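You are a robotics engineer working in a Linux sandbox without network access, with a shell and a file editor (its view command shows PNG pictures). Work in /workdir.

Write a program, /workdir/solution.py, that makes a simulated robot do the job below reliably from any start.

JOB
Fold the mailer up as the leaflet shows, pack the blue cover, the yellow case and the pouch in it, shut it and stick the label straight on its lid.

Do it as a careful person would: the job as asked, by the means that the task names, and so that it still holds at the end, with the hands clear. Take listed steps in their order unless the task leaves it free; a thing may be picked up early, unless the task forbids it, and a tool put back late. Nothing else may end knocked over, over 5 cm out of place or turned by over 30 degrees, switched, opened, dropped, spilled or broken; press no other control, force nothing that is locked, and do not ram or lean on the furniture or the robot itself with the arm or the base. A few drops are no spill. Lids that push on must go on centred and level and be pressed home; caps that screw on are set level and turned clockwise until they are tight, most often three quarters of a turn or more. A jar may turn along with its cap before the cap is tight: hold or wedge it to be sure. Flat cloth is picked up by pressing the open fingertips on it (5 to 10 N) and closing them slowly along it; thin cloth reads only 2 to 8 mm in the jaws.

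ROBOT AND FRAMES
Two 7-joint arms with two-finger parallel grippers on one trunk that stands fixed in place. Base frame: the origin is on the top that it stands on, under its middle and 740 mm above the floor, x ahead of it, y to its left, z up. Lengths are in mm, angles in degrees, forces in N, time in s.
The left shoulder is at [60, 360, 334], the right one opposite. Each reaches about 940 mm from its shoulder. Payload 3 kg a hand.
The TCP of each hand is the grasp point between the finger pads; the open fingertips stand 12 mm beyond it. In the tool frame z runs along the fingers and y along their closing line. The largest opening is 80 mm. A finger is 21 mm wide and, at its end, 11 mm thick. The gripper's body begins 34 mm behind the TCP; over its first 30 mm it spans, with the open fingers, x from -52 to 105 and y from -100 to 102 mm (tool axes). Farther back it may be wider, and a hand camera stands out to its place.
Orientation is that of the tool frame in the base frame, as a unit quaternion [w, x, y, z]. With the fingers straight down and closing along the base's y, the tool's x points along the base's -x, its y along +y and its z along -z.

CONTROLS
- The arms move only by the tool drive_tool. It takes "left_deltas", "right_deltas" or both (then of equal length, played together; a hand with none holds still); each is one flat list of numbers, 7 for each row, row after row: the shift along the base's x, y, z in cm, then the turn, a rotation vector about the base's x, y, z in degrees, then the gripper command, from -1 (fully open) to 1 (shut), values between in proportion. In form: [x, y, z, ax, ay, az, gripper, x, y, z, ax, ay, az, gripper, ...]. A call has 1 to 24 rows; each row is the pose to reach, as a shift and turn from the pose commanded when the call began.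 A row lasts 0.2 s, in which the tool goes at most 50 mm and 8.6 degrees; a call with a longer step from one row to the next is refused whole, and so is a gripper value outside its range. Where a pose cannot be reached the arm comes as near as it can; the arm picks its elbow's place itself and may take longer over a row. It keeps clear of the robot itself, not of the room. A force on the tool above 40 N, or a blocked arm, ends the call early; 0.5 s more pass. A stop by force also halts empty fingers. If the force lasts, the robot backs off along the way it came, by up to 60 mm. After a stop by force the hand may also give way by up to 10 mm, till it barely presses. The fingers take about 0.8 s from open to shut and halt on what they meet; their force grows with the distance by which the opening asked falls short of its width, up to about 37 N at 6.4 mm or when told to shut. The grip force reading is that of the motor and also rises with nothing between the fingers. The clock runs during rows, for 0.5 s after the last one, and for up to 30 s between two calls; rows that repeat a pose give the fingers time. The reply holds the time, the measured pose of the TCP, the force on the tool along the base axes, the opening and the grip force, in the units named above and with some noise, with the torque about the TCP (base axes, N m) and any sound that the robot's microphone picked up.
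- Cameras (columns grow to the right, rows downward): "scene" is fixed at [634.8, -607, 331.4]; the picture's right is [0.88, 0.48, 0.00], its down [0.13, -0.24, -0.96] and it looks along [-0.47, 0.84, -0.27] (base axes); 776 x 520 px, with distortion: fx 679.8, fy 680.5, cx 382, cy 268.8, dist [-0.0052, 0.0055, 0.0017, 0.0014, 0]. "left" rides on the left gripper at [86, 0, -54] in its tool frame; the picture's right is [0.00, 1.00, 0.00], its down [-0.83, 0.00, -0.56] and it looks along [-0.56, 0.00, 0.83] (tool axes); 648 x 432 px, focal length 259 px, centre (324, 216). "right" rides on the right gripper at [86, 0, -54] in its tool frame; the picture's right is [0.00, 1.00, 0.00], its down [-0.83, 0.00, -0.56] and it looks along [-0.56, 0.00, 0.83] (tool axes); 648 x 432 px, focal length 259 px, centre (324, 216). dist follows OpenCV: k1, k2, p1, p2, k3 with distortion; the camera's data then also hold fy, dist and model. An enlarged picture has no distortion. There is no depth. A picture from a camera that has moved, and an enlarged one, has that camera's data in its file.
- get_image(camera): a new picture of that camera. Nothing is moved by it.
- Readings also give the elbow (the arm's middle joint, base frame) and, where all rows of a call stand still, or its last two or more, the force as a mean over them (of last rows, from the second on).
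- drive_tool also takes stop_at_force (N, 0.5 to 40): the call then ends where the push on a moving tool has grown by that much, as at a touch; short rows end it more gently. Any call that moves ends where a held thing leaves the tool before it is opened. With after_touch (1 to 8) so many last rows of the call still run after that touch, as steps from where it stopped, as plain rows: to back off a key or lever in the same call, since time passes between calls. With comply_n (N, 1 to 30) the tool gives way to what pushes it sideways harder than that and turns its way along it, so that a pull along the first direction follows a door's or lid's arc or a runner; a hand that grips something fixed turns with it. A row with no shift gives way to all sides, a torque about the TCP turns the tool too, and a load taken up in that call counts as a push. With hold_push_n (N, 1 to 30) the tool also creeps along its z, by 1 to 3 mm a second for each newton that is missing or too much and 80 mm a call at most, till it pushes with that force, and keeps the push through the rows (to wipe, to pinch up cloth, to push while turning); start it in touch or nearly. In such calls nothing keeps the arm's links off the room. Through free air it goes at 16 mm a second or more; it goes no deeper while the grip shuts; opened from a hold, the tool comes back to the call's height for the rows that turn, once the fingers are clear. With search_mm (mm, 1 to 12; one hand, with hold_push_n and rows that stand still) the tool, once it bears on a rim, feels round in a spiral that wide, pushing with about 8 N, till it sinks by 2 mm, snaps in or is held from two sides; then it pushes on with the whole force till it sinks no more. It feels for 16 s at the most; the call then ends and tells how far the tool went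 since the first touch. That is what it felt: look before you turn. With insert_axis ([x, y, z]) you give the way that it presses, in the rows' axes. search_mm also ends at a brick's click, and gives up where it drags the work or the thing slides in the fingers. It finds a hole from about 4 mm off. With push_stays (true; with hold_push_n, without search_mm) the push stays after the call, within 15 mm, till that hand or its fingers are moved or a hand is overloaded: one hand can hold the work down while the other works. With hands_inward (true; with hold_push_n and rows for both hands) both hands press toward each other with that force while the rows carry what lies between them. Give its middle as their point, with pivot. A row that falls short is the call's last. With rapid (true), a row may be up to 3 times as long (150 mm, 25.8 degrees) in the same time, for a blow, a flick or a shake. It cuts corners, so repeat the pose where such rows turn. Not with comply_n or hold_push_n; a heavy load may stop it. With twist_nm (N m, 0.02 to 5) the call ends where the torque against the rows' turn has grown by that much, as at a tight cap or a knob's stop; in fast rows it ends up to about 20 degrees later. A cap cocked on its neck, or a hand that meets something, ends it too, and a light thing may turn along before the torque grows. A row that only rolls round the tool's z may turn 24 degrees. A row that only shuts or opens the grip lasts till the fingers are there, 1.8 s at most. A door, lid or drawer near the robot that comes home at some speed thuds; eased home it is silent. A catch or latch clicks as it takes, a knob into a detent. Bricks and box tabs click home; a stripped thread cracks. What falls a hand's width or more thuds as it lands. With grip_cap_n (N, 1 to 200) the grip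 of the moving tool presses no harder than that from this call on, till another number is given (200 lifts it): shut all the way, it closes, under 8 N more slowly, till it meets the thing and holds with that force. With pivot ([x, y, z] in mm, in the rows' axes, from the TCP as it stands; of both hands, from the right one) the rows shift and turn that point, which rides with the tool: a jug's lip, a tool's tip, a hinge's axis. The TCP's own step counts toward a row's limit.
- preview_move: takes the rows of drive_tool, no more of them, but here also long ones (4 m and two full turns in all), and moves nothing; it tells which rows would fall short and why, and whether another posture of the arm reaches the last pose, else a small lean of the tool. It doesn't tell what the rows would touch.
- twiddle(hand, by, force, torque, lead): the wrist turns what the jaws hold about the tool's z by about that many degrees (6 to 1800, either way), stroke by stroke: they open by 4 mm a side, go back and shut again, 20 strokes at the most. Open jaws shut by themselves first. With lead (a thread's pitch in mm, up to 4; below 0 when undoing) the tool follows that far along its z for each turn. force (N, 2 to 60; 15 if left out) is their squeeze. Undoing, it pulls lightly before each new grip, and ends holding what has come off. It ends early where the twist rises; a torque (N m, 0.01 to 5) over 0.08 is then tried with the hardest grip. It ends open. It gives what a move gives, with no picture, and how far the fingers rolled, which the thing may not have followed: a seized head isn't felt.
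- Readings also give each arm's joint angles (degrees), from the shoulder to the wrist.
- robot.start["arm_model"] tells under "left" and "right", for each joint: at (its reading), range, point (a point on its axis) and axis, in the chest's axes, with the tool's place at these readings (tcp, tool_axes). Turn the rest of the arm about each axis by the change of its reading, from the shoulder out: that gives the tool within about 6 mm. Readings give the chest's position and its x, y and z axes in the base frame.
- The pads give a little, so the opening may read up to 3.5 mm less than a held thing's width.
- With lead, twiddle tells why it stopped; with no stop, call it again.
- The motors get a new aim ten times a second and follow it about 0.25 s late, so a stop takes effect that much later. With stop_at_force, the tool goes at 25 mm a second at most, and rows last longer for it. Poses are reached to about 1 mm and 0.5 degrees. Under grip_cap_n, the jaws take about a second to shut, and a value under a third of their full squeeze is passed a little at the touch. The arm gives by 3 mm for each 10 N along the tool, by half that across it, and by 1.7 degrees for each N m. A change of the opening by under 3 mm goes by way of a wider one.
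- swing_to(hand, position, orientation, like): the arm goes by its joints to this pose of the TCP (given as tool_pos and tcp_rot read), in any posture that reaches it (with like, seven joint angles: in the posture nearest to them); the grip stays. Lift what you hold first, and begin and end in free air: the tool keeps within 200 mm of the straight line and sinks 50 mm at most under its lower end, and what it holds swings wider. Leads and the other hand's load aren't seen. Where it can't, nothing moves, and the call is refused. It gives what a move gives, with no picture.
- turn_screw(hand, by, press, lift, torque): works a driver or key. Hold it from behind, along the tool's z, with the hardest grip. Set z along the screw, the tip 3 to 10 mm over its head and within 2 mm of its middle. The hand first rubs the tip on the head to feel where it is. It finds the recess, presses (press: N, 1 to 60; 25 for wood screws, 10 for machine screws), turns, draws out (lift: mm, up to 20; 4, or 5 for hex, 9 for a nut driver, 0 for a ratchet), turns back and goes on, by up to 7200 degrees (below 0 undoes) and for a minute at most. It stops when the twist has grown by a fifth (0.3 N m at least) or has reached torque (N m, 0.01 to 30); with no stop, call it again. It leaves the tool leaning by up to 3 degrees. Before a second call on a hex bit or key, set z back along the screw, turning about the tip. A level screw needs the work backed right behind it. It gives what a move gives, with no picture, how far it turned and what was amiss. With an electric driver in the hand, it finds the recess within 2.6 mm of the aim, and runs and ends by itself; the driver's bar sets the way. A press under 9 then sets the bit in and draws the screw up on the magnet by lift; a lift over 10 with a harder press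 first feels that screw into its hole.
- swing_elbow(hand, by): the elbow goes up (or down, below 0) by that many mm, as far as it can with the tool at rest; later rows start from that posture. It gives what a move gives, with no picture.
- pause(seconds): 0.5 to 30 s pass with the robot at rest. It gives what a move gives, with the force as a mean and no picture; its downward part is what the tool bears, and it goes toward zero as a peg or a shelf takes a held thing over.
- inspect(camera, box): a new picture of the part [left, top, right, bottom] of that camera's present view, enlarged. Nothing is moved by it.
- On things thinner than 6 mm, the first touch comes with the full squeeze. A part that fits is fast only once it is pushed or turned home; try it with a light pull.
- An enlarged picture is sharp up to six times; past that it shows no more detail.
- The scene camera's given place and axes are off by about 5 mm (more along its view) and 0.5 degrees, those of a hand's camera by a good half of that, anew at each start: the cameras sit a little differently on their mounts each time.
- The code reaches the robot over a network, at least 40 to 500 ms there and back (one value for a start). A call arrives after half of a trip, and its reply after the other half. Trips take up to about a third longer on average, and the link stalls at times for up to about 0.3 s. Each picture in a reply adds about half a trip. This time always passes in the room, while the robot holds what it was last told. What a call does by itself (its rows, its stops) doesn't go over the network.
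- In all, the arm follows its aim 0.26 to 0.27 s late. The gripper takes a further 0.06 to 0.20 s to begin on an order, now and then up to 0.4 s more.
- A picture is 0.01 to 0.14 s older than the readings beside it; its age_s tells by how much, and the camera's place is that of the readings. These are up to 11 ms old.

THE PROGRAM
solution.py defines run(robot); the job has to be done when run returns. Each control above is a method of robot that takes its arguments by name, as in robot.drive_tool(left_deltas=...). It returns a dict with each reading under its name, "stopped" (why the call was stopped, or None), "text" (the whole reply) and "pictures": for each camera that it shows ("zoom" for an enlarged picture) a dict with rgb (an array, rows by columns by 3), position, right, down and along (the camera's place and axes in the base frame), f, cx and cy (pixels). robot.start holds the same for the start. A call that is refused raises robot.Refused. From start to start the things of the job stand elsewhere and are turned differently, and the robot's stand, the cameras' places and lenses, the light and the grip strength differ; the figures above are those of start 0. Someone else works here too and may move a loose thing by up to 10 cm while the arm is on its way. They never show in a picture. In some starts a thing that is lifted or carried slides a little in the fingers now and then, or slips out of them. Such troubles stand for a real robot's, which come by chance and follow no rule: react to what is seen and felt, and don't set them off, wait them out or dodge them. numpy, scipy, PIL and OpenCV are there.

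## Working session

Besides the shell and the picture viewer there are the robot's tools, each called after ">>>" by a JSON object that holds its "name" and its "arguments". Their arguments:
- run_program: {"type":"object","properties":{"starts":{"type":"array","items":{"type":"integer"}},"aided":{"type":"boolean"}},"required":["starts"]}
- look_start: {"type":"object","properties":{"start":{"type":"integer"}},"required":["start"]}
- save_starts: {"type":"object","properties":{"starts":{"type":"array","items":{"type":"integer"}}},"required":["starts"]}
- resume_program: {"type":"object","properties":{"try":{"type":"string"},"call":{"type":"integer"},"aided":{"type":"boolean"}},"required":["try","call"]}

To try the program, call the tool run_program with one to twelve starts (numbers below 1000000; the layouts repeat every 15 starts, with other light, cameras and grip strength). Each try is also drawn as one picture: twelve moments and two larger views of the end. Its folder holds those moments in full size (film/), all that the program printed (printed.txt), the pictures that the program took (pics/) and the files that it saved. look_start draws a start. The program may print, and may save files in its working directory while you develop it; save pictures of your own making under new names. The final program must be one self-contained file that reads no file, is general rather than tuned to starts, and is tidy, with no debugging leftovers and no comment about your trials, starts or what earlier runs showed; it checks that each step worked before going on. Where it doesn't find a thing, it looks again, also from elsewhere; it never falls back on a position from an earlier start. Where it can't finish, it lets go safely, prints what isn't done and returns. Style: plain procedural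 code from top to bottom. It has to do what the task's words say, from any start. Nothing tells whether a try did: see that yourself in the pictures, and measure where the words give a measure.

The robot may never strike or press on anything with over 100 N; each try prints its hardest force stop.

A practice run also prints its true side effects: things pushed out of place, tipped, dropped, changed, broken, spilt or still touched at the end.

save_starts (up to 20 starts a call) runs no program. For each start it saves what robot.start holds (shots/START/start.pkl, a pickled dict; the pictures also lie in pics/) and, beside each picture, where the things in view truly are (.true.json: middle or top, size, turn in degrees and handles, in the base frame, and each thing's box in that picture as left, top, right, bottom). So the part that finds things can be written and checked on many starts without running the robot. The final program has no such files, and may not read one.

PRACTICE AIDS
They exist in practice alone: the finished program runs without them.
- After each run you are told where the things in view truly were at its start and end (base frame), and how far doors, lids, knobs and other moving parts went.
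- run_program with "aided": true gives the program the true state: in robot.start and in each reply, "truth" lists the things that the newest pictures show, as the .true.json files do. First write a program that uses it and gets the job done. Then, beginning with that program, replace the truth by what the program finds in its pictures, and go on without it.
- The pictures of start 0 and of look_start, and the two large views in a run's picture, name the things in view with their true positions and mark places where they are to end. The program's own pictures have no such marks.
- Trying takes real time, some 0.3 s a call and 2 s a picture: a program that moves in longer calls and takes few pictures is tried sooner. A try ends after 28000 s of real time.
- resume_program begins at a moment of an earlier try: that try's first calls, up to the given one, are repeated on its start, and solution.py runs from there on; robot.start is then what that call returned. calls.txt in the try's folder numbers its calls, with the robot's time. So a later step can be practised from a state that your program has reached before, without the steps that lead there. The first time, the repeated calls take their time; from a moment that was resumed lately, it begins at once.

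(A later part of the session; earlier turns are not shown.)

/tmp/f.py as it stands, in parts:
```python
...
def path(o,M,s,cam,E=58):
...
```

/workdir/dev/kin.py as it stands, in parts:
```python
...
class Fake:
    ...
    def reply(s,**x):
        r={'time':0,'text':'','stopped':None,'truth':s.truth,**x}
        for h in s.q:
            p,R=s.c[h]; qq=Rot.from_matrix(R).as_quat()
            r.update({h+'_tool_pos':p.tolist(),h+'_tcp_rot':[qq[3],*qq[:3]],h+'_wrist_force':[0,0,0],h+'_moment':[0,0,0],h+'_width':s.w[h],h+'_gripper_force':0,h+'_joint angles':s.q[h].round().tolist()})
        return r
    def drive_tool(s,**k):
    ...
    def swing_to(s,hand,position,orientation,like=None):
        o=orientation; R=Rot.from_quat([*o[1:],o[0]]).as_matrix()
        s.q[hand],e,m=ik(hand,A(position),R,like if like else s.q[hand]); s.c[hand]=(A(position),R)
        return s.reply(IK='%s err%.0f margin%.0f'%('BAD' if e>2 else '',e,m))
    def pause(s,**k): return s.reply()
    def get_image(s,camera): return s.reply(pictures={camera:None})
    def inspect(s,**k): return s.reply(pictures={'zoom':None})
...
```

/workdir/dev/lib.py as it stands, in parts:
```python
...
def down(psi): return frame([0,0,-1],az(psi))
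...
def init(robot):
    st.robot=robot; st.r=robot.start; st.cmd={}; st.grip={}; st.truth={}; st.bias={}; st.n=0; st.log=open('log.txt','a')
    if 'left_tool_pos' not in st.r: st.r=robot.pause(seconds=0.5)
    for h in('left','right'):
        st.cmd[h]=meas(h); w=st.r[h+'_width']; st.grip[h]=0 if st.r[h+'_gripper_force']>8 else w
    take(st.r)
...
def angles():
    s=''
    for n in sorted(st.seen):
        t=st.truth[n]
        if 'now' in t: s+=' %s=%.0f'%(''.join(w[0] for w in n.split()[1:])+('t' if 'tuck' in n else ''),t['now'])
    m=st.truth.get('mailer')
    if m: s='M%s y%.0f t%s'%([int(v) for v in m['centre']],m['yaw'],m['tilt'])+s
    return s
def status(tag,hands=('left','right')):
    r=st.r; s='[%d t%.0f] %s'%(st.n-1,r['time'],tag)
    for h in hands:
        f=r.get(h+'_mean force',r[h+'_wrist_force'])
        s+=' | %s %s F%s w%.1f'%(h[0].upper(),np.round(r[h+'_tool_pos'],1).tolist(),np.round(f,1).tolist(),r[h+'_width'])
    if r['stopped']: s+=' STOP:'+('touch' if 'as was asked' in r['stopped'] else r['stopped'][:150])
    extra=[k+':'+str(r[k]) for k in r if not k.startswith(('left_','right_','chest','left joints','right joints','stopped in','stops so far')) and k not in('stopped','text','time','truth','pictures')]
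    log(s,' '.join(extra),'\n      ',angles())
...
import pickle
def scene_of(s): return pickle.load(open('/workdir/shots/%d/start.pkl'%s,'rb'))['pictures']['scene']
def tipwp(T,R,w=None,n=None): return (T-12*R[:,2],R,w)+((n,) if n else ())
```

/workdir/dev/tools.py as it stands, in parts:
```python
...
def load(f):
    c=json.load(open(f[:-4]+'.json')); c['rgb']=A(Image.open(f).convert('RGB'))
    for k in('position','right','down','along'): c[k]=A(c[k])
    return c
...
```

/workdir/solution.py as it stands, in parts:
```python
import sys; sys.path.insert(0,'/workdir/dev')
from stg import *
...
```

```bash
cd /workdir; cat > main.py <<'E'
"""Fold a roll-end tuck-top mailer, pack three things in it, shut it and label it.

Lengths are in mm and angles in degrees. The mailer's own axes are X, along its length to its
right side, and Y, from its front wall to its back wall. A side is -1 (left) or 1 (right).
A waypoint is (place, rotation, opening, rows); whatever is left out or None stays as it is.
A step that goes wrong raises RuntimeError and is tried again after a new look.
"""
import cv2
import numpy as np
from scipy.optimize import least_squares
from scipy.spatial.transform import Rotation

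UP = np.array([0.0, 0.0, 1.0])
SETTLE = (None, None, None, 2)
SIDE = {-1: 'left', 1: 'right'}
HELPER = {-1: 'right', 1: 'left'}
HOLDER = {-1: 'left', 1: 'right'}
ITEMS = {'blue cover': (182, 50), 'yellow case': (150, 50), 'pouch': (84, 42)}
ITEM_HEIGHT = 16
LABEL_HEIGHT = 75
LABEL_PLACE = (22, 7)

link = {}    # the robot and its last reply
aim = {}     # hand: the place, rotation and opening last asked for
drift = {}   # hand: how far it stands from that place
mount = {}   # hand: correction of its camera's place and turn
room = {}    # the table's edge, the tray, the feeder and the label
box = {}     # the mailer's x, y, yaw and crease angles


# ---------------------------------------------------------------- geometry

def sin(angle):
    return np.sin(np.radians(angle))


def cos(angle):
    return np.cos(np.radians(angle))


def vec(*values):
    return np.array(values, float)


def heading(angle):
    return vec(cos(angle), sin(angle), 0)


def wrapped(angle, period=360):
    return (angle + period / 2) % period - period / 2


def turn(axis, angle):
    return Rotation.from_rotvec(axis * np.radians(angle)).as_matrix()


def tool(fingers, camera):
    """Hand rotation from the way the fingers point and the side that the camera is on."""
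    z = fingers / np.linalg.norm(fingers)
    x = camera - z * (camera @ z)
    x = x / np.linalg.norm(x)
    return np.column_stack([x, np.cross(z, x), z])


def upright(camera_heading):
    return tool(-UP, heading(camera_heading))


def tips(place, rotation, opening=None, rows=None):
    """Waypoint that puts the middle between the fingertips at this place."""
    return place - 12 * rotation[:, 2], rotation, opening, rows


def jaws(opening, rows=3):
    return None, None, opening, rows


def box_axes():
    return vec(box['x'], box['y'], 0), heading(box['yaw']), heading(box['yaw'] + 90)


def slope(angle):
    """Direction that rises by this angle from the mailer's forward direction."""
    return -box_axes()[2] * cos(angle) + UP * sin(angle)


def lid_angle():
    return 180 - box['back'] - box['lid']


def on_lid(angle, reach):
    """Point on the lid's middle line, this far from its hinge, with the lid at this angle."""
    o, _, Y = box_axes()
    return o + 65.6 * Y + 64.7 * UP + reach * slope(angle)


def mirrored(half):
    return half + [(-x, y) for x, y in half[::-1]]


def blank_panels():
    """name: (parent, outward direction, distance of the crease, outline in the flat blank)."""
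    panels = {
        'base': (None, (0, 1), 0, mirrored([(108, -59), (108, 59)])),
        'front': ('base', (0, -1), 59, mirrored([(105, -122), (105, -59)])),
        'back': ('base', (0, 1), 59, mirrored([(105, 59), (105, 122.5)])),
        'lid': ('back', (0, 1), 122.5, mirrored([(98, 122.5), (98, 237)])),
        'tuck': ('lid', (0, 1), 237, mirrored([(93, 237), (93, 272), (90, 283), (82, 291), (71, 294)])),
    }
    ear = [(105, 62), (159.5, 62), (159.5, 103), (136, 118), (105, 120)]
    wing = [(98, 124), (124, 135), (143, 154), (151, 175), (151, 211), (98, 230)]
    for side, name in SIDE.items():
        for part, parent, crease, outline in [
                ('front ear', 'front', 105, [(x, -y) for x, y in ear]),
                ('back ear', 'back', 105, ear),
                ('wing', 'lid', 98, wing),
                ('wall', 'base', 108, [(108, -60), (171.5, -60), (171.5, 60), (108, 60)]),
                ('rim', name + ' wall', 171.5, [(171.5, -58), (178, -58), (178, 58), (171.5, 58)]),
                ('lining', name + ' rim', 178, [(178, -56), (240, -54), (240, 54), (178, 56)])]:
            panels[name + ' ' + part] = (parent, (side, 0), crease, [(side * x, y) for x, y in outline])
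    return panels


PANELS = blank_panels()


def mailer_slabs(state):
    """The corners of both faces of every panel, for this pose and these crease angles."""
    frames = {None: (turn(UP, state['yaw']), vec(state['x'], state['y'], 1.5))}
    slabs = []
    for name, (parent, outward, crease, outline) in PANELS.items():
        rotation, origin = frames[parent]
        outward = vec(*outward, 0)
        fold = turn(np.cross(outward, UP), state.get(name, 0))
        origin = origin + rotation @ (crease * (outward - fold @ outward))
        rotation = rotation @ fold
        frames[name] = rotation, origin
        middle = origin + np.array(outline, float) @ rotation[:, :2].T
        slabs.append(np.vstack([middle + 1.5 * rotation[:, 2], middle - 1.5 * rotation[:, 2]]))
    return slabs


def gap_to(points, x, y, yaw, length, width):
    """Least distance of the points from a rectangle on the table; below 0 inside it."""
    local = np.abs((points - vec(x, y, 0)) @ turn(UP, yaw))[:, :2] - vec(length, width) / 2
    return (np.linalg.norm(np.maximum(local, 0), axis=1) + np.minimum(local.max(axis=1), 0)).min()


def clear_y(x, y, yaw):
    """The y nearest to the wanted one at which the mailer keeps clear of tray, feeder and trunk."""
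    slabs = mailer_slabs({**box, 'x': x, 'y': y, 'yaw': yaw})
    points = np.vstack([np.linspace(slab, np.roll(slab, 1, axis=0), 8).reshape(-1, 3) for slab in slabs])
    low = points[points[:, 2] < 25]

    def cost(shift):
        offset = vec(0, shift, 0)
        gap = min(gap_to(low + offset, *room['tray'], 245, 245),
                  gap_to(points + offset, *room['feeder'], 120, 118),
                  gap_to(points + offset, 0, 0, 0, 0, 0) - 50)
        return abs(shift) + 10 * max(0, 22 - gap)
    return y + min(range(-90, 91, 3), key=cost)


def near_edge(inside, y, yaw):
    """Mailer pose with its middle this far inside the table's edge."""
    return room['edge'] - inside, y, yaw


# ---------------------------------------------------------------- moving

def reading(hand, name):
    return link['reply'][hand + '_' + name]


def measured(hand):
    w, x, y, z = reading(hand, 'tcp_rot')
    return vec(*reading(hand, 'tool_pos')), Rotation.from_quat([x, y, z, w]).as_matrix()


def pinching(hand):
    return 1.2 < reading(hand, 'width') < 8


def rows_through(hand, waypoints, speed, spin):
    """Cut waypoints into rows of at most this many mm and degrees."""
    place, rotation, opening = aim[hand]
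    rows = []
    for waypoint in waypoints:
        to, facing, width, count = (*waypoint, None, None, None)[:4]
        shift = np.zeros(3) if to is None else to - place
        twist = np.zeros(3) if facing is None else Rotation.from_matrix(facing @ rotation.T).as_rotvec()
        opening = opening if width is None else width
        needed = max(np.linalg.norm(shift) / speed, np.degrees(np.linalg.norm(twist)) / spin)
        count = max(count or 1, int(np.ceil(needed - 1e-6)))
        for part in np.arange(1, count + 1) / count:
            rows.append((place + part * shift, Rotation.from_rotvec(part * twist).as_matrix() @ rotation, opening))
        place, rotation, _ = rows[-1]
    return rows


def drive(paths, holder=None, **options):
    """Play the rows of one hand or both; tells whether a touch that was asked for ended them."""
    done = 0
    while done < len(next(iter(paths.values()))):
        deltas = {}
        for hand, rows in paths.items():
            origin = aim[hand][0] + drift.pop(hand, 0)
            deltas[hand + '_deltas'] = [
                float(value) for place, rotation, opening in rows[done:done + 24]
                for value in [*(place - origin) / 10,
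                              *Rotation.from_matrix(rotation @ aim[hand][1].T).as_rotvec(degrees=True),
                              np.clip(1 - opening / 40, -1, 1)]]
        reply = link['reply'] = link['robot'].drive_tool(**deltas, **options)
        link['clicks'] += str(reply.get('heard', '')).count('click')
        stopped = reply['stopped'] or ''
        short = 'out of reach' in reply['text']
        for hand, rows in paths.items():
            aim[hand] = rows[done:done + 24][-1]
            error = measured(hand)[0] - aim[hand][0]
            if stopped or 'hold_push_n' in options:
                aim[hand] = (*measured(hand), aim[hand][2])
            elif short and np.linalg.norm(error) > 12:
                raise RuntimeError(f'the {hand} hand cannot reach its place')
            elif not short and np.linalg.norm(reading(hand, 'wrist_force')) < 2.5:
                drift[hand] = error * (0.5 if np.linalg.norm(error) < 4 else 0.9)
        if 'left the tool' in stopped:
            if holder and not pinching(holder):
                raise RuntimeError('the mailer slipped from the fingers')
            done += int(stopped.split('row ')[1].split()[0])
        elif 'as was asked' in stopped:
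            return True
        elif stopped:
            raise RuntimeError(stopped)
        else:
            done += 24
    return False


def move(hand, waypoints, speed=40, spin=8, **options):
    return drive({hand: rows_through(hand, waypoints, speed, spin)}, **options)


def shift(hand, offset, speed=40, **options):
    return move(hand, [(aim[hand][0] + offset,)], speed, **options)


def swing(hand, waypoint, posture):
    """Go through free air to a pose, in the arm posture nearest to the given one."""
    place, rotation = waypoint[:2]
    x, y, z, w = Rotation.from_matrix(rotation).as_quat().tolist()
    try:
        link['reply'] = link['robot'].swing_to(
            hand=hand, position=place.tolist(), orientation=[w, x, y, z], like=[float(q) for q in posture])
    except link['robot'].Refused:
        move(hand, [(place, rotation)])
        return
    drift.pop(hand, None)
    arrived = np.linalg.norm(measured(hand)[0] - place) < 4
    aim[hand] = (*((place, rotation) if arrived else measured(hand)), aim[hand][2])
    if link['reply']['stopped']:
        raise RuntimeError(link['reply']['stopped'])


def wait(seconds):
    link['reply'] = link['robot'].pause(seconds=seconds)


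def touch(hand, direction, distance=15, force=3):
    if not shift(hand, distance * direction, speed=2, stop_at_force=force):
        raise RuntimeError('nothing was felt where the card should be')


def withdraw(hand, opening=30, distance=60, rise=0):
    """Open the fingers and draw them back along their length."""
    place, rotation, _ = aim[hand]
    back = place - distance * rotation[:, 2]
    move(hand, [jaws(opening), (back,), (back + rise * UP,)])


def park(hand):
    if hand == 'left':
        swing(hand, (vec(450, 560, 260), upright(120)), [20, 0, 5, 140, 0, 50, 0])
    else:
        swing(hand, (vec(450, -480, 300), upright(200)), [-10, -15, 0, 140, 0, 55, -30])


# ---------------------------------------------------------------- seeing

def photo(hand):
    return {**link['robot'].get_image(camera=hand)['pictures'][hand], 'hand': hand}


def find_layout(pictures):
    raise NotImplementedError


def find_mailer(hand, creases=()):
    raise NotImplementedError


def find_item(hand, name, guess=None):
    raise NotImplementedError


def find_item_in_hand(hand, name):
    raise NotImplementedError


def find_label(hand):
    raise NotImplementedError


def find_label_in_hand(hand):
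    raise NotImplementedError


# ---------------------------------------------------------------- holding and sliding the mailer

def front_grip(x, angle, skew, reach=48, side=1):
    """Hand pose astride the front wall, which stands at this angle."""
    o, X, Y = box_axes()
    wall = slope(angle)
    place = o + x * X - 59 * Y + 1.5 * UP + reach * wall
    return place, tool(-wall * cos(skew) - side * X * sin(skew), side * X)


def pinch(hand):
    move(hand, [jaws(0)])
    if not pinching(hand):
        move(hand, [jaws(0)])
    if not pinching(hand):
        raise RuntimeError('the card is not between the fingers')


def bear_down(hand):
    """Press the held mailer lightly on the table."""
    for _ in range(4):
        force = reading(hand, 'wrist_force')[2]
        if 3 < force < 11:
            return
        move(hand, [(aim[hand][0] + np.clip(0.3 * (force - 7), -2.5, 2.5) * UP, None, None, 2)])


def slide(hands, poses):
    """Slide the mailer through these poses; the first hand holds it, any other rides along."""
    o, _, _ = box_axes()
    pose = start = vec(box['x'], box['y'], box['yaw'])
    paths = {hand: [] for hand in hands}
    y = box['y']
    for goal in poses:
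        way = vec(*goal) - pose
        way[2] = wrapped(way[2])
        count = int(max(np.linalg.norm(way[:2]) / 12, abs(way[2]) / 3.5)) + 2
        for x, wanted, yaw in np.linspace(pose, pose + way, count + 1)[1:]:
            y += np.clip(clear_y(x, wanted, yaw) - y, -15, 15)
            about = turn(UP, yaw - start[2])
            for hand in hands:
                place, rotation, opening = aim[hand]
                paths[hand].append((vec(x, y, 0) + about @ (place - o), about @ rotation, opening))
        pose = pose + way
    before = measured(hands[0])
    try:
        drive(paths, holder=hands[0])
    finally:
        after = measured(hands[0])
        about = after[1] @ before[1].T
        yaw = np.degrees(np.arctan2(about[1, 0], about[0, 0]))
        o = after[0] + turn(UP, yaw) @ (o - before[0])
        box.update(x=o[0], y=o[1], yaw=box['yaw'] + yaw)


def take_front(hand, x):
    """Grip the standing front wall from above."""
    side = 1 if hand == 'left' else -1
    move(hand, [(*front_grip(side * (x + 25), 85, 18, 130, side), 30)])
    move(hand, [front_grip(side * (x + 12), 85, 18, 85, side), SETTLE])
    move(hand, [front_grip(side * x, 85, 18, 48, side), SETTLE], speed=12)
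    pinch(hand)


# ---------------------------------------------------------------- the flat blank

def overhead(x, y, z):
    """Hand pose with the camera at this place, looking straight down."""
    rotation = tool(vec(-0.5625, 0, -0.8267), vec(-1, 0, 0))
    return vec(x, y, z) - rotation @ vec(86, 0, -54), rotation


def survey():
    pictures = []
    move('left', [jaws(0, 1)])
    swing('left', overhead(330, 480, 400), [-15, -16, 0, 136, -9, 92, -12])
    pictures.append(photo('left'))
    move('left', [(vec(370, 440, 230), upright(90))])
    pictures.append(photo('left'))
    park('left')
    move('right', [jaws(0, 1)])
    swing('right', overhead(260, 110, 420), [48, 12, 7, 105, 26, 86, 48])
    pictures.append(photo('right'))
    move('right', [(vec(300, 130, 260), upright(270)), (vec(330, 220, 230), upright(355))])
    pictures.append(photo('right'))
    move('right', [(vec(260, 60, 240), upright(270))])
    pictures.append(photo('right'))
    find_layout(pictures)


def watch_blank(distance=190, creases=()):
    move('right', [(vec(box['x'] + 10, box['y'] - distance, 250), upright(270), 0)])
    find_mailer('right', creases)


def corner_grip(angle=0):
    return front_grip(-95, angle, -45, 55)


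def overhang_missing():
    """How much farther the front wall must jut out for a hand to pinch its left corner."""
    place, rotation = corner_grip()
    hand_reach = max(16, 52 * rotation[0, 0] + 42 * rotation[0, 2])
    return room['edge'] + hand_reach + 6 - place[0]


def drag_blank():
    """Press a fingertip on the blank and draw it toward the table's edge; it slips by about a fifth."""
    o, X, Y = box_axes()
    way = min(overhang_missing() + 8, 120)
    y = clear_y(box['x'] + way, box['y'], box['yaw'] + 0.08 * way)
    spot = o - 145 * X + 28 * Y
    move('right', [(spot + 75 * UP, upright(270), 0), (spot + 20 * UP,), SETTLE])
    touch('right', -UP)
    end = aim['right'][0] + vec(way, np.clip(y - box['y'], -way, way), 0) / 0.8
    move('right', [jaws(0, 4), (end,)], speed=8, hold_push_n=12)
    shift('right', 50 * UP)


def pinch_corner(posture):
    place, rotation = corner_grip()
    along = rotation[:, 2]
    move('left', [jaws(30, 1)])
    swing('left', (place - 70 * along + vec(40, 0, 120), rotation), posture)
    move('left', [(place - 50 * along + vec(20, 0, 0),), (place - 30 * along,)])
    move('left', [(place,), SETTLE], speed=10)
    pinch('left')


def turn_blank():
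    """Bring the blank to where its lid end juts out over the table's edge."""
    for _ in range(5):
        if overhang_missing() > 0:
            drag_blank()
            watch_blank()
    move('right', [(vec(box['x'] + 10, -40, 260), upright(270))])
    pinch_corner([36, 60, -2, 86, -8, 118, -96])
    find_mailer('right')
    slide(['left'], [near_edge(55, 264, max(box['yaw'], 95)), near_edge(28, 335, 180)])
    withdraw('left', 40, 50, 150)
    watch_blank(230)


def raise_back_wall():
    """Pin the base, lift the lid end from below and overbend the back crease so that it stays up."""
    o, X, Y = box_axes()
    rotation = tool(-UP * cos(22) + Y * sin(22), -Y)
    place = o + 20 * X - 36 * Y + 18.5 * UP
    swing('left', (place + vec(30, 0, 100), rotation), [-34, 29, -2, 155, -113, -20, -14])
    move('left', [(place - 25 * rotation[:, 2], None, 60), (place - 6 * rotation[:, 2],)])
    touch('left', rotation[:, 2])
    move('left', [jaws(60, 6)], hold_push_n=25, push_stays=True)

    def finger(pitch, roll=0):
        return turn(Y, -roll) @ tool(-Y * cos(pitch) - UP * sin(pitch), UP)

    def behind(x, reach, angle):
        return o + x * X + 59 * Y + 1.5 * UP + reach * (Y * cos(angle) + UP * sin(angle))

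    def lift(angle):
        pitch, roll = np.interp(angle, [10, 60], [48, 22]), np.interp(angle, [10, 50], [18, 0])
        return tips(behind(0.3 * angle - 62, 215, angle), finger(pitch, roll))

    def bend(angle):
        facing = finger(np.interp(angle, [100, 140], [22, 35]))
        face = behind(-20, 48, angle) + 1.5 * (Y * sin(angle) - UP * cos(angle))
        return tips(face + 10.5 * facing[:, 0] * np.clip((angle - 90) / 40, 0, 1), facing)

    ramp = finger(48, 18)
    swing('right', tips(behind(-62, 256, 0) + 100 * UP, ramp), [34, 19, 6, 138, 85, 39, 60])
    move('right', [tips(behind(-62, 256, 0) - 19 * UP, ramp, 0)], speed=20)
    move('right', [tips(behind(-62, 233, 0) - 19 * UP, ramp), tips(behind(-62, 231, 0) + 4 * UP, ramp),
                   tips(behind(-62, 222, 4), ramp)], speed=6)
    move('right', [lift(angle) for angle in range(10, 96, 5)], speed=20)
    move('right', [bend(92)], speed=15)
    move('right', [bend(angle) for angle in range(95, 151, 5)], speed=10)
    wait(9)
    move('right', [bend(angle) for angle in range(140, 49, -10)] + [(bend(50)[0] + 90 * Y + 10 * UP,)], speed=20)
    move('right', [(o + 260 * Y + 200 * UP, finger(35))])
    box.update(back=80, lid=-15)
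    find_mailer('right', ['back', 'lid'])


def raise_front_wall():
    """Fold the front wall up, bring the left side to the edge and take the wall at its right end."""
    withdraw('left', 60, 30)
    shift('left', vec(30, 50, 90))
    pinch_corner([60, 50, -20, 110, -30, 130, -96])
    move('right', [(vec(room['edge'] + 60, -170, 260),)])
    move('left', [corner_grip(angle) for angle in range(5, 91, 5)])
    box['front'] = 90
    slide(['left'], [near_edge(5, 320, 170), near_edge(-8, 270, 135), near_edge(-5, 252, 120), near_edge(15, 252, 112)])
    move('left', [corner_grip(angle) for angle in range(85, 49, -5)])
    withdraw('left', 40, 50)
    move('left', [front_grip(0, 50, 0, 120), front_grip(92, 50, 18, 90), SETTLE])
    move('left', [front_grip(80, 50, 18), SETTLE], speed=10)
    pinch('left')
    move('left', [front_grip(80, angle, 18) for angle in range(55, 91, 5)] + [SETTLE])
    slide(['left'], [near_edge(2, 255, 118)])
    bear_down('left')


# ---------------------------------------------------------------- ears, side walls and wings

SIDE_POSTURE = {-1: [27, 31, 9, 136, 100, 60, 10], 1: [9, 38, -25, 128, 67, 88, 10]}
ROLL_POSTURE = {-1: [-29, 45, 48, 150, -50, 0, -127], 1: [25, 17, -34, 136, 37, 61, -73]}


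def side_view(side, height=150):
    o, X, _ = box_axes()
    return o + 190 * side * X + height * UP, tool(-side * X * cos(22) - UP * sin(22), UP)


def fold_ear(side, end, angle):
    """Sweep an ear round with one finger, then squeeze it against its wall with the other behind."""
    o, X, Y = box_axes()
    out = side * X
    wall = end * Y * cos(angle) + UP * sin(angle)
    outside = end * Y * sin(angle) - UP * cos(angle)
    crease = o + 105 * out + 59 * end * Y + 1.5 * UP + 43 * wall
    rotation = tool(-out * cos(22) - wall * sin(22), wall)

    def at(away, lead, rise=0):
        return tips(crease + away * out + (lead + 29.2) * outside + rise * UP, rotation, 40)

    hand = HELPER[side]
    move(hand, [at(75, 25, 45)])
    move(hand, [at(50, 25, 12), at(44, 25), SETTLE], speed=20)
    move(hand, [at(44, -5), at(38, -22), at(28, -35), at(-14, -35)], speed=8)
    move(hand, [jaws(14, 4)])
    wait(6)
    move(hand, [jaws(40), at(20, -35), at(50, -35, 12), at(75, -35, 45)], speed=15)


def fold_ears(side):
    hand, name = HELPER[side], SIDE[side]
    ears = [name + ' front ear', name + ' back ear']
    swing(hand, side_view(side), SIDE_POSTURE[side])
    find_mailer(hand, ['back', 'lid'])
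    fold_ear(side, -1, 89)
    fold_ear(side, 1, 86)
    move(hand, [side_view(side)])
    box.update({ear: 86 for ear in ears})
    find_mailer(hand, ears + ['back'])


def roll_wall(side):
    """Lift a side wall from below, curl its lining in over the ears and press the tabs home."""
    hand, name = HELPER[side], SIDE[side]
    o, X, Y = box_axes()
    out = side * X
    crease = o + 108 * out + 1.5 * UP + (-5 if side < 0 else -35) * Y
    lining = 63 if side < 0 else 66

    def across(angle):
        return out * cos(angle) + UP * sin(angle)

    def leading(place, pitch):
        return tips(place + 34.2 * across(pitch - 90), tool(-across(pitch), side * Y), 50)

    def lift(angle):
        curl = np.interp(angle, [0, 10, 30, 60, 85], [0, 8, 20, 38, 54])
        pitch = np.interp(angle, [20, 70], [55, 44])
        end = (crease + 63.5 * across(angle) + 6.5 * across(angle + curl / 2) - 1.5 * across(angle + curl + 90)
               + np.interp(angle, [10, 60], [lining, 56]) * across(angle + curl))
        return leading(end - 20 * across(max(angle + curl, pitch)), pitch)

    def astride(height, pitch, opening, rows=None):
        place = crease + 2.5 * out + height * UP - opening / 2 * across(pitch - 90)
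        return tips(place, tool(-across(pitch), side * Y), opening, rows)

    swing(hand, leading(crease + 150 * out + 110 * UP, 55), ROLL_POSTURE[side])
    move(hand, [leading(crease + 152 * out - 20 * UP, 55)], speed=20)
    move(hand, [lift(0)], speed=10)
    move(hand, [lift(angle) for angle in range(5, 86, 5)], speed=14)
    move(hand, [astride(45, 55, 50)], speed=6, spin=4)
    move(hand, [astride(40, 72, 50), astride(34, 84, 50), astride(27, 90, 42, 3)], speed=6, spin=4)
    move(hand, [astride(27, 90, opening, 2) for opening in (36, 30, 25)])
    box.update({name + ' wall': 90, name + ' rim': 90, name + ' lining': 90})
    slide([HOLDER[side], hand], [near_edge(40, 245, 95) if side < 0 else near_edge(85, 160, 58)])

    o, X, _ = box_axes()
    out = side * X
    link['clicks'] = 0
    move(hand, [jaws(25, 10)], hold_push_n=15)
    place = aim[hand][0]
    move(hand, [(place + out * (105 - (place - o) @ out), None, 9, 8)], hold_push_n=15)
    for _ in range(4):
        home = link['clicks'] >= 2
        move(hand, [jaws(9, 12)], hold_push_n=28)
        if home:
            break
    place = aim[hand][0]
    move(hand, [(place + 10 * UP, None, 30, 4), (place + 80 * UP,), (place + 50 * out + 190 * UP,)])
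    box.update(front=84, back=84)
    find_mailer(hand, [name + ' wall', 'lid'])


def fold_wing(side):
    hand, name = HELPER[side], SIDE[side] + ' wing'
    swing(hand, side_view(side, 210), SIDE_POSTURE[side])
    find_mailer(hand, ['lid', name])
    _, X, _ = box_axes()
    out, lid = side * X, slope(lid_angle())
    crease = on_lid(lid_angle(), 48) + 98 * out
    outside = slope(lid_angle() + 90)
    rotation = tool(-out * cos(10) - lid * sin(10), lid)

    def at(away, lead, rise=0):
        return tips(crease + away * out + (lead + 29.2) * outside + rise * UP, rotation, 40)

    move(hand, [at(100, 20, 40)])
    move(hand, [at(75, 20), at(40, 20), SETTLE], speed=20)
    move(hand, [at(40, -12), at(35, -28), at(22, -40), at(0, -38), at(-20, -35)], speed=8)
    move(hand, [jaws(12, 4)])
    wait(6)
    move(hand, [jaws(40), at(20, -35), at(75, -35, 30)], speed=15)
    move(hand, [side_view(side, 210)])
    box[name] = 89
    find_mailer(hand, ['lid', name])


def left_side():
    fold_ears(-1)
    roll_wall(-1)


def to_right_side():
    withdraw('left', rise=120)
    move('left', [(vec(room['edge'] + 70, 450, 250),)])
    take_front('right', 80)
    slide(['right'], [near_edge(30, 200, 88), near_edge(45, 140, 55)])
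    bear_down('right')


def right_side():
    fold_ears(1)
    roll_wall(1)


def right_wing():
    slide(['right'], [near_edge(40, 140, 48)])
    bear_down('right')
    fold_wing(1)


def left_wing():
    withdraw('right', rise=120)
    move('right', [(vec(room['edge'] + 100, -170, 250),)])
    swing('left', front_grip(60, 85, 18, 170), [0, 10, 0, 140, 0, 60, -120])
    take_front('left', 30)
    slide(['left'], [near_edge(25, 200, 80), near_edge(15, 250, 112)])
    bear_down('left')
    fold_wing(-1)


# ---------------------------------------------------------------- packing

def box_view():
    o, X, Y = box_axes()
    return o + 40 * X - 70 * Y + 220 * UP, tool(-UP, X)


def to_packing_place():
    shift('right', 60 * UP)
    park('right')
    slide(['left'], [near_edge(40, 190, 60), near_edge(45, 165, 20), near_edge(45, 125, -5)])
    withdraw('left', rise=60)
    move('left', [box_view()])
    find_mailer('left', ['lid'])


def pack(name, layer):
    length, width = ITEMS[name]
    x, y, _ = room['tray']
    move('left', [(vec(x + 20, y + 40, 220), upright(60), 70)])
    x, y, z, yaw = find_item('left', name)
    yaw = 60 + wrapped(yaw - 60, 180)
    move('left', [(vec(x, y, z + 95), upright(yaw))])
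    x, y, z, yaw = find_item('left', name, (x, y, z, yaw))
    spot = vec(x, y, z + 10) + 8 * heading(yaw)
    move('left', [(spot + 40 * UP, upright(yaw)), SETTLE])
    move('left', [(spot,), SETTLE], speed=15)
    move('left', [jaws(0, 4)])
    shift('left', 30 * UP, speed=15)

    o, X, Y = box_axes()
    leaning = turn(X, 15) @ tool(-UP, X)
    above = -90 * leaning[:, 2]
    spot = o - 9 * Y + max(47, 31 + layer * ITEM_HEIGHT) * UP
    move('left', [(vec(x, y, 130),), (o - 130 * Y - 40 * X + 150 * UP, leaning), (spot + above,), SETTLE])
    spot = spot - find_item_in_hand('left', name) * X
    move('left', [(spot + above * 0.6,), (spot,), SETTLE], speed=15)
    move('left', [jaws(reading('left', 'width') + 7, 4), (spot + above,)], speed=20)
    move('left', [box_view()])
    find_mailer('left', ['lid'])


def pack_blue():
    pack('blue cover', 0)


def pack_yellow():
    pack('yellow case', 1)


def pack_pouch():
    pack('pouch', 2)


# ---------------------------------------------------------------- the lid

def lid_view():
    o, X, Y = box_axes()
    return o - 60 * X - 60 * Y + 290 * UP, tool(-UP, -X)


def crease_tuck():
    """Pinch the tuck flap by its tip, fold it forward and carry the lid forward with it."""
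    park('left')
    move('right', [(vec(480, -120, 330), upright(180), 50), lid_view()])
    find_mailer('right', ['lid', 'tuck'])
    X, rest = box_axes()[1], lid_angle()

    def at(lid, tuck, back=0):
        flap = slope(lid - tuck)
        return on_lid(lid, 114.5) + (46 + back) * flap, tool(-flap, -X)

    move('right', [(at(rest, 0, 70)[0], at(rest, 12)[1]), SETTLE])
    move('right', [(at(rest, 0)[0],), SETTLE], speed=15)
    move('right', [(*at(rest, 12), 0, 5)])
    move('right', [at(rest, tuck) for tuck in np.linspace(12, rest - 3, 16)[1:]], speed=20)
    wait(4)
    move('right', [at(lid, lid - np.interp(lid, [64, rest], [8, 3])) for lid in np.linspace(rest, 64, 10)[1:]], speed=10)
    wait(4)
    move('right', [at(72, 58), at(80, 60), jaws(50, 4), at(80, 60, 50)], speed=15)
    shift('right', 80 * UP - 30 * box_axes()[2])
    move('right', [lid_view()])
    box.update(lid=13, tuck=60)
    find_mailer('right', ['lid', 'tuck'])


def shut_lid():
    """With the left hand behind the back wall, guide the tuck flap in and push the lid down."""
    o, X, Y = box_axes()
    backing = tool(-Y * cos(24) - UP * sin(24), UP)

    def behind(gap):
        return tips(o + 33 * X + (66.5 + gap) * Y + 55 * UP - 10.5 * backing[:, 0], backing, 80)

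    def guiding(lid, tuck, pitch=90, off=0):
        place = on_lid(lid, 114.5) - 15 * X + 28 * slope(lid - tuck) + (1.5 + off) * slope(lid - tuck + 90)
        return tips(place + 27.5 * slope(pitch + 90), tool(-slope(pitch), -X), 55)

    def pushing(lid, opening=80, rows=None):
        place = on_lid(lid, 68) - 15 * X + 1.5 * slope(lid + 90) - opening / 2 * Y
        return tips(place, tool(-UP, -X), opening, rows)

    swing('left', (behind(100)[0] + 100 * X + 50 * UP, backing), [-37, 19, 33, 165, 84, 50, 0])
    move('left', [behind(50), behind(10), SETTLE])
    move('left', [behind(-1), SETTLE], speed=5)
    lid, tuck = lid_angle(), box['tuck']
    move('right', [guiding(lid, tuck, off=60), guiding(lid, tuck, off=8), SETTLE])
    stages = np.array([(lid, tuck, 90), (68, 76, 90), (55, 92, 90), (42, 100, 90),
                       (30, 102, 88), (24, 101, 83), (19, 99, 77)], float)
    move('right', [guiding(*stage) for pair in zip(stages, stages[1:]) for stage in np.linspace(*pair, 5)[1:]], speed=8)
    move('right', [pushing(17, 55, 4), pushing(15, 80, 4)])
    move('right', [pushing(10), pushing(5)], speed=3)
    move('right', [pushing(0), pushing(-3)], speed=2, stop_at_force=12)
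    wait(4)
    shift('right', 60 * UP, speed=8)
    move('left', [behind(50), (behind(90)[0] + 100 * X + 80 * UP,)])
    move('right', [(o - 60 * X + 230 * UP,)])
    box.update(lid=95, tuck=85)
    find_mailer('right', ['lid'])


# ---------------------------------------------------------------- the label

def label_grip(middle, toward, pitch, back=0, rise=0):
    """Waypoint with the fingertips 14 mm inside the label's free edge."""
    rotation = tool(-toward * cos(pitch) - UP * sin(pitch), np.cross(UP, toward))
    return tips(middle + (31 + back) * toward + rise * UP, rotation)[:2]


def take_label():
    shift('right', vec(40, -120, 30))
    park('right')
    x, y, yaw = room['label']
    move('left', [jaws(30, 1)])
    swing('left', label_grip(vec(x, y, LABEL_HEIGHT), heading(yaw), 30, 90, 110), [-60, 28, 22, 131, -30, 85, -92])
    x, y, yaw = find_label('left')
    move('left', [label_grip(vec(x, y, LABEL_HEIGHT), heading(yaw), 30, 45, 30)])
    x, y, yaw = find_label('left')
    middle, toward = vec(x, y, LABEL_HEIGHT + 1), heading(yaw)
    move('left', [label_grip(middle, toward, 30, 40), SETTLE])
    move('left', [label_grip(middle, toward, 30), SETTLE], speed=10)
    move('left', [(*label_grip(middle, toward, 30, 0, 6), 0, 5)])
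    move('left', [label_grip(middle, toward, 30, 5, 15), label_grip(middle, toward, 30, 20, 45)], speed=4)
    move('left', [label_grip(middle, toward, 30, 60, 90)], speed=10)


def label_spot():
    o, X, Y = box_axes()
    return o + LABEL_PLACE[0] * X + LABEL_PLACE[1] * Y + 63.5 * UP


def lay_label():
    x = room['edge']
    move('left', [label_grip(vec(x + 50, 350, 200), heading(-20), 38), label_grip(vec(x + 30, 150, 200), heading(-70), 38),
                  label_grip(label_spot(), -box_axes()[2], 38, 15, 110), SETTLE], speed=25, spin=6)
    find_mailer('left')
    find_label_in_hand('left')
    spot, toward = label_spot(), -box_axes()[2]
    move('left', [label_grip(spot, toward, 34, -19, 62), SETTLE], speed=10)
    move('left', [label_grip(spot, toward, 34, *stage) for stage in [(-18, 48), (-10, 37), (-5, 24), (-2, 13)]]
         + [jaws(0, 4)], speed=4)
    move('left', [(*label_grip(spot, toward, 34, -2, 18), 16, 5)])
    move('left', [label_grip(spot, toward, 34, 30, 18)], speed=3)
    move('left', [label_grip(spot, toward, 34, 50, 60)], speed=10)
    move('left', [label_grip(spot, toward, 34, 50, 150)])
    move('left', [(*box_view(), 0)])
    find_mailer('left')


def press_label():
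    _, X, Y = box_axes()
    for x, y in [(0, 0), (-22, 32), (22, 32), (22, 0), (-22, 0), (-22, -32), (22, -32), (0, -34)]:
        spot = label_spot() + x * X + y * Y
        move('left', [tips(spot + 30 * UP, tool(-UP, X)), tips(spot + 10 * UP, tool(-UP, X))])
        touch('left', -UP, 20, 6)
        shift('left', 25 * UP)
    move('left', [box_view()])
    find_mailer('left', ['lid'])
    park('left')


def begin(robot):
    link.update(robot=robot, reply=robot.start, clicks=0)
    for hand in ('left', 'right'):
        aim[hand] = (*measured(hand), reading(hand, 'width'))
        mount[hand] = np.zeros(6)
    box.update({name: 0.0 for name in PANELS if name != 'base'})


STEPS = [survey, turn_blank, raise_back_wall, raise_front_wall, left_side, to_right_side, right_side, right_wing,
         left_wing, to_packing_place, pack_blue, pack_yellow, pack_pouch, crease_tuck, shut_lid, take_label,
         lay_label, press_label]


def run(robot):
    begin(robot)
    for step in STEPS:
        step()
E
python3 - <<'E'
import json,glob
names=set()
for f in glob.glob('/workdir/shots/*/pics/*.true.json'):
    for t in json.load(open(f))['things']:
        names.add(t['name'])
        if t['name']=='order tray' and '/11/' in f or t['name']=='order tray' and '/4/' in f: print(t)
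print(names)
E
tail -2 runs/058_start11/printed.txt; head -c 600 runs/058_start11/pics/328_scene.json
```

```text
{'name': 'order tray', 'centre': [242.0, -182.0, 6.0], 'size': [220.0, 240.0, 11.0], 'yaw': -93.0, 'tilt': 0, 'foot_top_z': [0.0, 11.0], 'box': [141, 358, 427, 513]}
{'name': 'order tray', 'centre': [242.0, -182.0, 6.0], 'size': [220.0, 240.0, 11.0], 'yaw': -93.0, 'tilt': 0, 'foot_top_z': [0.0, 11.0]}
{'name': 'order tray', 'centre': [242.0, -182.0, 6.0], 'size': [220.0, 240.0, 11.0], 'yaw': -93.0, 'tilt': 0, 'foot_top_z': [0.0, 11.0]}
{'mailer right outer wall', 'pouch', 'mailer inside', 'mailer front wall', 'mailer left wall top', 'mailer', 'blue cover', 'mailer right lid wing', 'mailer right back ear', 'mailer right front ear', 'mailer right wall top', 'label', 'mailer left outer wall', 'order tray', 'mailer left inner wall', 'mailer back wall', 'yellow case', 'label feeder', 'mailer left front ear', 'mailer right inner wall'}
stopped: out
{"position": [813.6, -453.5, 467.0], "right": [0.7231, 0.6907, 0.0], "down": [0.259, -0.2711, -0.927], "along": [-0.6403, 0.6704, -0.3749], "f": 694.4, "cx": 382.0, "cy": 268.8, "fy": 695.0, "dist": [-0.0052, 0.0055, 0.0017, 0.0014, 0], "model": "radial", "age_s": 0.124}
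```

```bash
cd /workdir; sed -i "s/\*room\['tray'\], 245, 245/*room['tray'], 220, 240/" main.py; cat > dev/wrap.py <<'E'
import sys,os,re,pickle,time,traceback,copy,importlib.util
import numpy as np
A=np.array
spec=importlib.util.spec_from_file_location('m','/workdir/main.py'); m=importlib.util.module_from_spec(spec); spec.loader.exec_module(m)
NAMES={'front':'front wall','back':'back wall','lid':'lid','tuck':'tuck flap'}
for s in('left','right'):
    for a,b in(('front ear',)*2,('back ear',)*2,('wing','lid wing'),('wall','outer wall'),('rim','wall top'),('lining','inner wall')): NAMES[s+' '+a]=s+' '+b
SHORT={k:''.join(w[0] for w in k.split())+{'wing':'g'}.get(k.split()[-1],'') for k in NAMES}
T={}; S={'n':0,'step':'','seen':set(),'pics':[],'k':0}
LOG=None
def log(*a): print(*a,file=LOG,flush=True)
def note(*a): log('#',*a)
def true_box():
    d={k:T['mailer '+v]['now'] for k,v in NAMES.items() if 'mailer '+v in S['seen']}
    if 'mailer' in S['seen']: t=T['mailer']; d.update(x=t['centre'][0],y=t['centre'][1],yaw=t['yaw'])
    return d
def brief():
    d=true_box(); s=''
    if 'x' in d: s='M%d,%d,%d'%(d['x'],d['y'],d['yaw'])+(' tilt%d'%T['mailer']['tilt'] if T['mailer']['tilt'] else '')
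    return s+''.join(' %s%d'%(SHORT[k],d[k]) for k in NAMES if k in d and abs(d[k])>2)
def caller():
    st=[f for f in traceback.extract_stack() if f.filename.endswith('main.py') and f.name not in('drive','move','shift','swing','wait','touch','photo','withdraw','pinch','bear_down','park')]
    return '%s:%d'%(st[-1].name,st[-1].lineno) if st else ''
class Proxy:
    def __init__(s,r): s.r=r; s.start=r.start; s.Refused=r.Refused; s.absorb(r.start,True)
    def absorb(s,r,fresh):
        if fresh: S['seen']=set()
        for t in r.get('truth') or []: T[t['name']]=t; S['seen'].add(t['name'])
    def call(s,name,hands,**k):
        try: r=getattr(s.r,name)(**k)
        except s.Refused as e: note('REFUSED',name,caller(),str(e)[:200]); raise
        S['n']+=1; s.absorb(r,True)
        t='[%d t%.0f] %s%s'%(S['n'],r['time'],caller(),'' if name=='drive_tool' else ' '+name[:5])
        for h in('left','right'):
            f=r.get(h+'_mean force',r[h+'_wrist_force'])
            if h in hands: t+=' |%s %s F%s w%.1f'%(h[0].upper(),','.join('%.0f'%v for v in r[h+'_tool_pos']),','.join('%.0f'%v for v in f),r[h+'_width'])
            elif np.linalg.norm(f)>4: t+=' |%s F%s'%(h[0],','.join('%.0f'%v for v in f))
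        if name=='swing_to': t+=' q'+','.join('%.0f'%v for v in r[hands[0]+'_joint angles'])
        why=r['stopped'] or ''
        if why: t+=' touch' if 'as was asked' in why else ' (left tool)' if 'left the tool' in why else ' !STOP '+why[:170]
        if 'out of reach' in r['text']: t+=' !REACH q'+','.join('%.0f'%v for v in r[hands[0]+'_joint angles'])+' '+[l for l in r['text'].split('\n') if 'out of reach' in l][0][:120]
        if 'heard' in r: t+=' !heard '+str(r['heard'])
        log(t,' ',brief()); return r
    def drive_tool(s,**k): return s.call('drive_tool',[h for h in('left','right') if h+'_deltas' in k],**k)
    def swing_to(s,**k): return s.call('swing_to',[k['hand']],**k)
    def pause(s,**k): return s.call('pause',[],**k)
    def get_image(s,camera):
        r=s.r.get_image(camera=camera); S['n']+=1; s.absorb(r,True); n=S['n']
        if S['scene']: s.absorb(s.r.get_image(camera='scene'),False); S['n']+=1
        meta=dict(n=n,hand=camera,step=S['step'],where=caller(),box=dict(m.box),room=copy.deepcopy(m.room),mount=copy.deepcopy(m.mount),true=true_box(),
                  things={k:T[k] for k in S['seen'] if 'now' not in T[k]},reply={k:v for k,v in m.link['reply'].items() if k.startswith(('left_','right_'))},ask=S.get('ask'))
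        pickle.dump(meta,open('look_%03d.pkl'%n,'wb'))
        log('[%d] look %s'%(n,camera),' ',brief()); return r
    def inspect(s,**k):
        r=s.r.inspect(**k); S['n']+=1; return r
def start_no():
    return int(re.search(r'start(\d+)',os.getcwd()).group(1)) if 'start' in os.getcwd() else 11
def t_layout(pictures):
    m.room['edge']=398. if start_no()%15 in(2,4,7) else 350.
    for k,n in(('tray','order tray'),('feeder','label feeder')): m.room[k]=(*T[n]['centre'][:2],T[n]['yaw'])
    m.room['label']=(*T['label']['centre'][:2],T['label']['yaw']-90)
    t=T['mailer']; m.box.update(x=t['centre'][0],y=t['centre'][1],yaw=t['yaw'])
def t_mailer(hand,creases=()):
    m.photo(hand); d=true_box()
    m.box.update({k:d[k] for k in['x','y','yaw',*creases] if k in d})
def t_item(hand,name,guess=None):
    m.photo(hand); t=T[name]; return (*t['centre'],t['yaw'] if guess is None else guess[3]+m.wrapped(t['yaw']-guess[3],180))
def t_inhand(hand,name):
    m.photo(hand); p,R=m.measured(hand); return float((A(T[name]['centre'])-p)@R[:,0])
def t_label(hand):
    m.photo(hand); return (*T['label']['centre'][:2],T['label']['yaw']-90)
def t_labelhand(hand): m.photo(hand)
STAND={'find_layout':t_layout,'find_mailer':t_mailer,'find_item':t_item,'find_item_in_hand':t_inhand,'find_label':t_label,'find_label_in_hand':t_labelhand}
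def watch(name,f):
    def g(*a,**k):
        S['ask']=(name,a if name!='find_layout' else (),k); t=time.process_time(); r=f(*a,**k); t=time.process_time()-t
        if f not in STAND.values():
            d=true_box(); keys=['x','y','yaw']+list(a[1] if name=='find_mailer' and len(a)>1 else [])
            if name in('find_mailer','find_layout'): note('  seen %.1fs'%t,' '.join('%s%.1f(%s)'%(SHORT.get(k,k),m.box[k],'%+.1f'%m.wrapped(m.box[k]-d[k]) if k in d else '?') for k in keys))
            else: note('  seen %.1fs'%t,name,a[1:2],np.round(r,1) if r is not None else None,[(T[n]['centre'],T[n]['yaw'],T[n]['tilt']) for n in [a[1] if 'item' in name else 'label'] if n in T])
        return r
    return g
def things():
    o,X,Y=m.box_axes(); d=true_box(); s=''
    if 'x' in d: o=A([d['x'],d['y'],0]); X=m.heading(d['yaw']); Y=m.heading(d['yaw']+90)
    for n in[*m.ITEMS,'label']:
        if n in S['seen']:
            c=A(T[n]['centre'])-o
            if np.hypot(*c[:2])<130: s+=' %s(%.0f,%.0f,%.0f y%.0f t%d)'%(n[:3],c@X,c@Y,c[2],m.wrapped(T[n]['yaw']-d.get('yaw',0),180),T[n]['tilt'])
    return s
def go(robot,truth=tuple(STAND),first=None,last=None,state=None,scene=True):
    global LOG
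    LOG=open('log.txt','a'); S['scene']=scene; S['n']=0; T.clear()
    for k,f in STAND.items(): setattr(m,k,watch(k,f if k in truth else getattr(m,k)))
    m.print=lambda *a:(note('PRINT',*a),print(*a))
    if 'left_tool_pos' not in robot.start: robot.start.update(robot.pause(seconds=0.5)); S['n']+=1
    p=Proxy(robot); m.begin(p); names=[f.__name__ for f in m.STEPS]
    if first:
        d=pickle.load(open('/workdir/runs/%s/state_%s.pkl'%(state,first),'rb')); S['n']+=d['n']; T.update(d['T'])
        for k in('aim','drift','mount','room','box'): getattr(m,k).clear(); getattr(m,k).update(d[k])
    for f in m.STEPS[names.index(first) if first else 0:names.index(last)+1 if last else None]:
        S['step']=f.__name__
        pickle.dump({'n':S['n'],'T':T,**{k:getattr(m,k) for k in('aim','drift','mount','room','box')}},open('state_%s.pkl'%f.__name__,'wb'))
        n=S['n']
        try: f()
        except Exception as e:
            note('FAILED',f.__name__,'from',n,repr(e)[:200],caller()); 
            if not isinstance(e,RuntimeError): log(traceback.format_exc())
            robot.get_image(camera='scene'); return
        note('done',f.__name__,'from',n,'t%.0f'%m.link['reply']['time'],brief(),things())
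E
cat > dry.py <<'E'
# dry.py start : kinematic dry run of main.py
import sys,os,json,glob,pickle; sys.path.insert(0,'/workdir/dev'); import kin, wrap, numpy as np
s=int(sys.argv[1]); os.makedirs('/tmp/dry_start%d'%s,exist_ok=True); os.chdir('/tmp/dry_start%d'%s); open('log.txt','w').close()
T={}
for f in glob.glob('/workdir/shots/%d/pics/*.true.json'%s):
    for t in json.load(open(f))['things']: T[t['name']]=t
T.setdefault('order tray',T['yellow case']); T.setdefault('label feeder',T['label'])
d=pickle.load(open('/workdir/shots/%d/start.pkl'%s,'rb')); m=wrap.m
class F(kin.Fake):
    def reply(s,**x):
        r=super().reply(**x)
        for k,v in x.items():
            if k.startswith('IK') and (int(v.split('err')[1].split()[0])>2 or int(v.split('margin')[1].split()[0])<6): print(wrap.caller(),k,v)
        for h in s.q: r[h+'_wrist_force']=[0,0,6]; r[h+'_width']=max(r[h+'_width'],2.5)
        return r
    def drive_tool(s,**k):
        r=super().drive_tool(**k)
        if 'stop_at_force' in k: r['stopped']='as was asked'
        return r
def t_mailer(h,c=()):
    if 'turn_blank'==wrap.S['step'] and m.overhang_missing()>0: m.box['x']+=m.overhang_missing()+8
wrap.STAND.update(find_mailer=t_mailer,find_item_in_hand=lambda *a:-8)
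wrap.go(F(d['left_joint angles'],d['right_joint angles'],list(T.values())))
os.system("grep -A12 'FAILED' log.txt; grep -c '^# done' log.txt")
E
python3 dry.py 11; python3 dry.py 4
```

```text
# FAILED survey from 0 TypeError("'NoneType' object is not a mapping") 
Traceback (most recent call last):
  File "/workdir/dev/wrap.py", line 105, in go
    try: f()
         ~^^
  File "/workdir/main.py", line 393, in survey
    pictures.append(photo('left'))
                    ~~~~~^^^^^^^^
  File "/workdir/main.py", line 290, in photo
    return {**link['robot'].get_image(camera=hand)['pictures'][hand], 'hand': hand}
           ^^^^^^^^^^^^^^^^^^^^^^^^^^^^^^^^^^^^^^^^^^^^^^^^^^^^^^^^^^^^^^^^^^^^^^^^
TypeError: 'NoneType' object is not a mapping

0
# FAILED survey from 0 TypeError("'NoneType' object is not a mapping") 
Traceback (most recent call last):
  File "/workdir/dev/wrap.py", line 105, in go
    try: f()
         ~^^
  File "/workdir/main.py", line 393, in survey
    pictures.append(photo('left'))
                    ~~~~~^^^^^^^^
  File "/workdir/main.py", line 290, in photo
    return {**link['robot'].get_image(camera=hand)['pictures'][hand], 'hand': hand}
           ^^^^^^^^^^^^^^^^^^^^^^^^^^^^^^^^^^^^^^^^^^^^^^^^^^^^^^^^^^^^^^^^^^^^^^^^
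TypeError: 'NoneType' object is not a mapping

0
```

```bash
cd /workdir; sed -i "s/pictures={camera:None}/pictures={camera:{}}/" dev/kin.py; python3 dry.py 11; python3 dry.py 4
```

```text
# FAILED survey from 0 KeyError('order tray') 
Traceback (most recent call last):
  File "/workdir/dev/wrap.py", line 105, in go
    try: f()
         ~^^
  File "/workdir/main.py", line 404, in survey
    find_layout(pictures)
    ~~~~~~~~~~~^^^^^^^^^^
  File "/workdir/dev/wrap.py", line 76, in g
    S['ask']=(name,a if name!='find_layout' else (),k); t=time.process_time(); r=f(*a,**k); t=time.process_time()-t
                                                                                 ~^^^^^^^^
  File "/workdir/dev/wrap.py", line 60, in t_layout
    for k,n in(('tray','order tray'),('feeder','label feeder')): m.room[k]=(*T[n]['centre'][:2],T[n]['yaw'])
0
18
pinch_corner:440 IK BAD err34 margin2
pinch_corner:441 IKl BAD err70 margin0 q[62, 99, -42, 20, -2, 141, -132]
pinch_corner:442 IKl BAD err155 margin0 q[53, 99, -9, 6, -45, 154, -141]
pinch_corner:443 IKl BAD err140 margin0 q[54, 99, -1, 6, -54, 153, -141]
slide:363 IKl BAD err135 margin0 q[7, 99, 5, 6, 11, 162, -74]
slide:363 IKl BAD err291 margin0 q[-28, 99, 4, 6, 81, 168, -5]
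turn_blank:456 IKl BAD err290 margin0 q[-28, 99, 10, 6, 87, 170, 8]
raise_back_wall:465 IK BAD err43 margin0
raise_back_wall:466 IKl BAD err16 margin0 q[-23, 32, -7, 145, -121, -27, 3]
raise_front_wall:502 IKl  err0 margin3 q[-19, 30, -11, 145, -123, -30, 5]
raise_front_wall:503 IKl BAD err65 margin0 q[-25, 20, -6, 134, -148, -33, 33]
pinch_corner:439 IKl BAD err60 margin0 q[-29, 20, -2, 134, -150, -33, 35]
```

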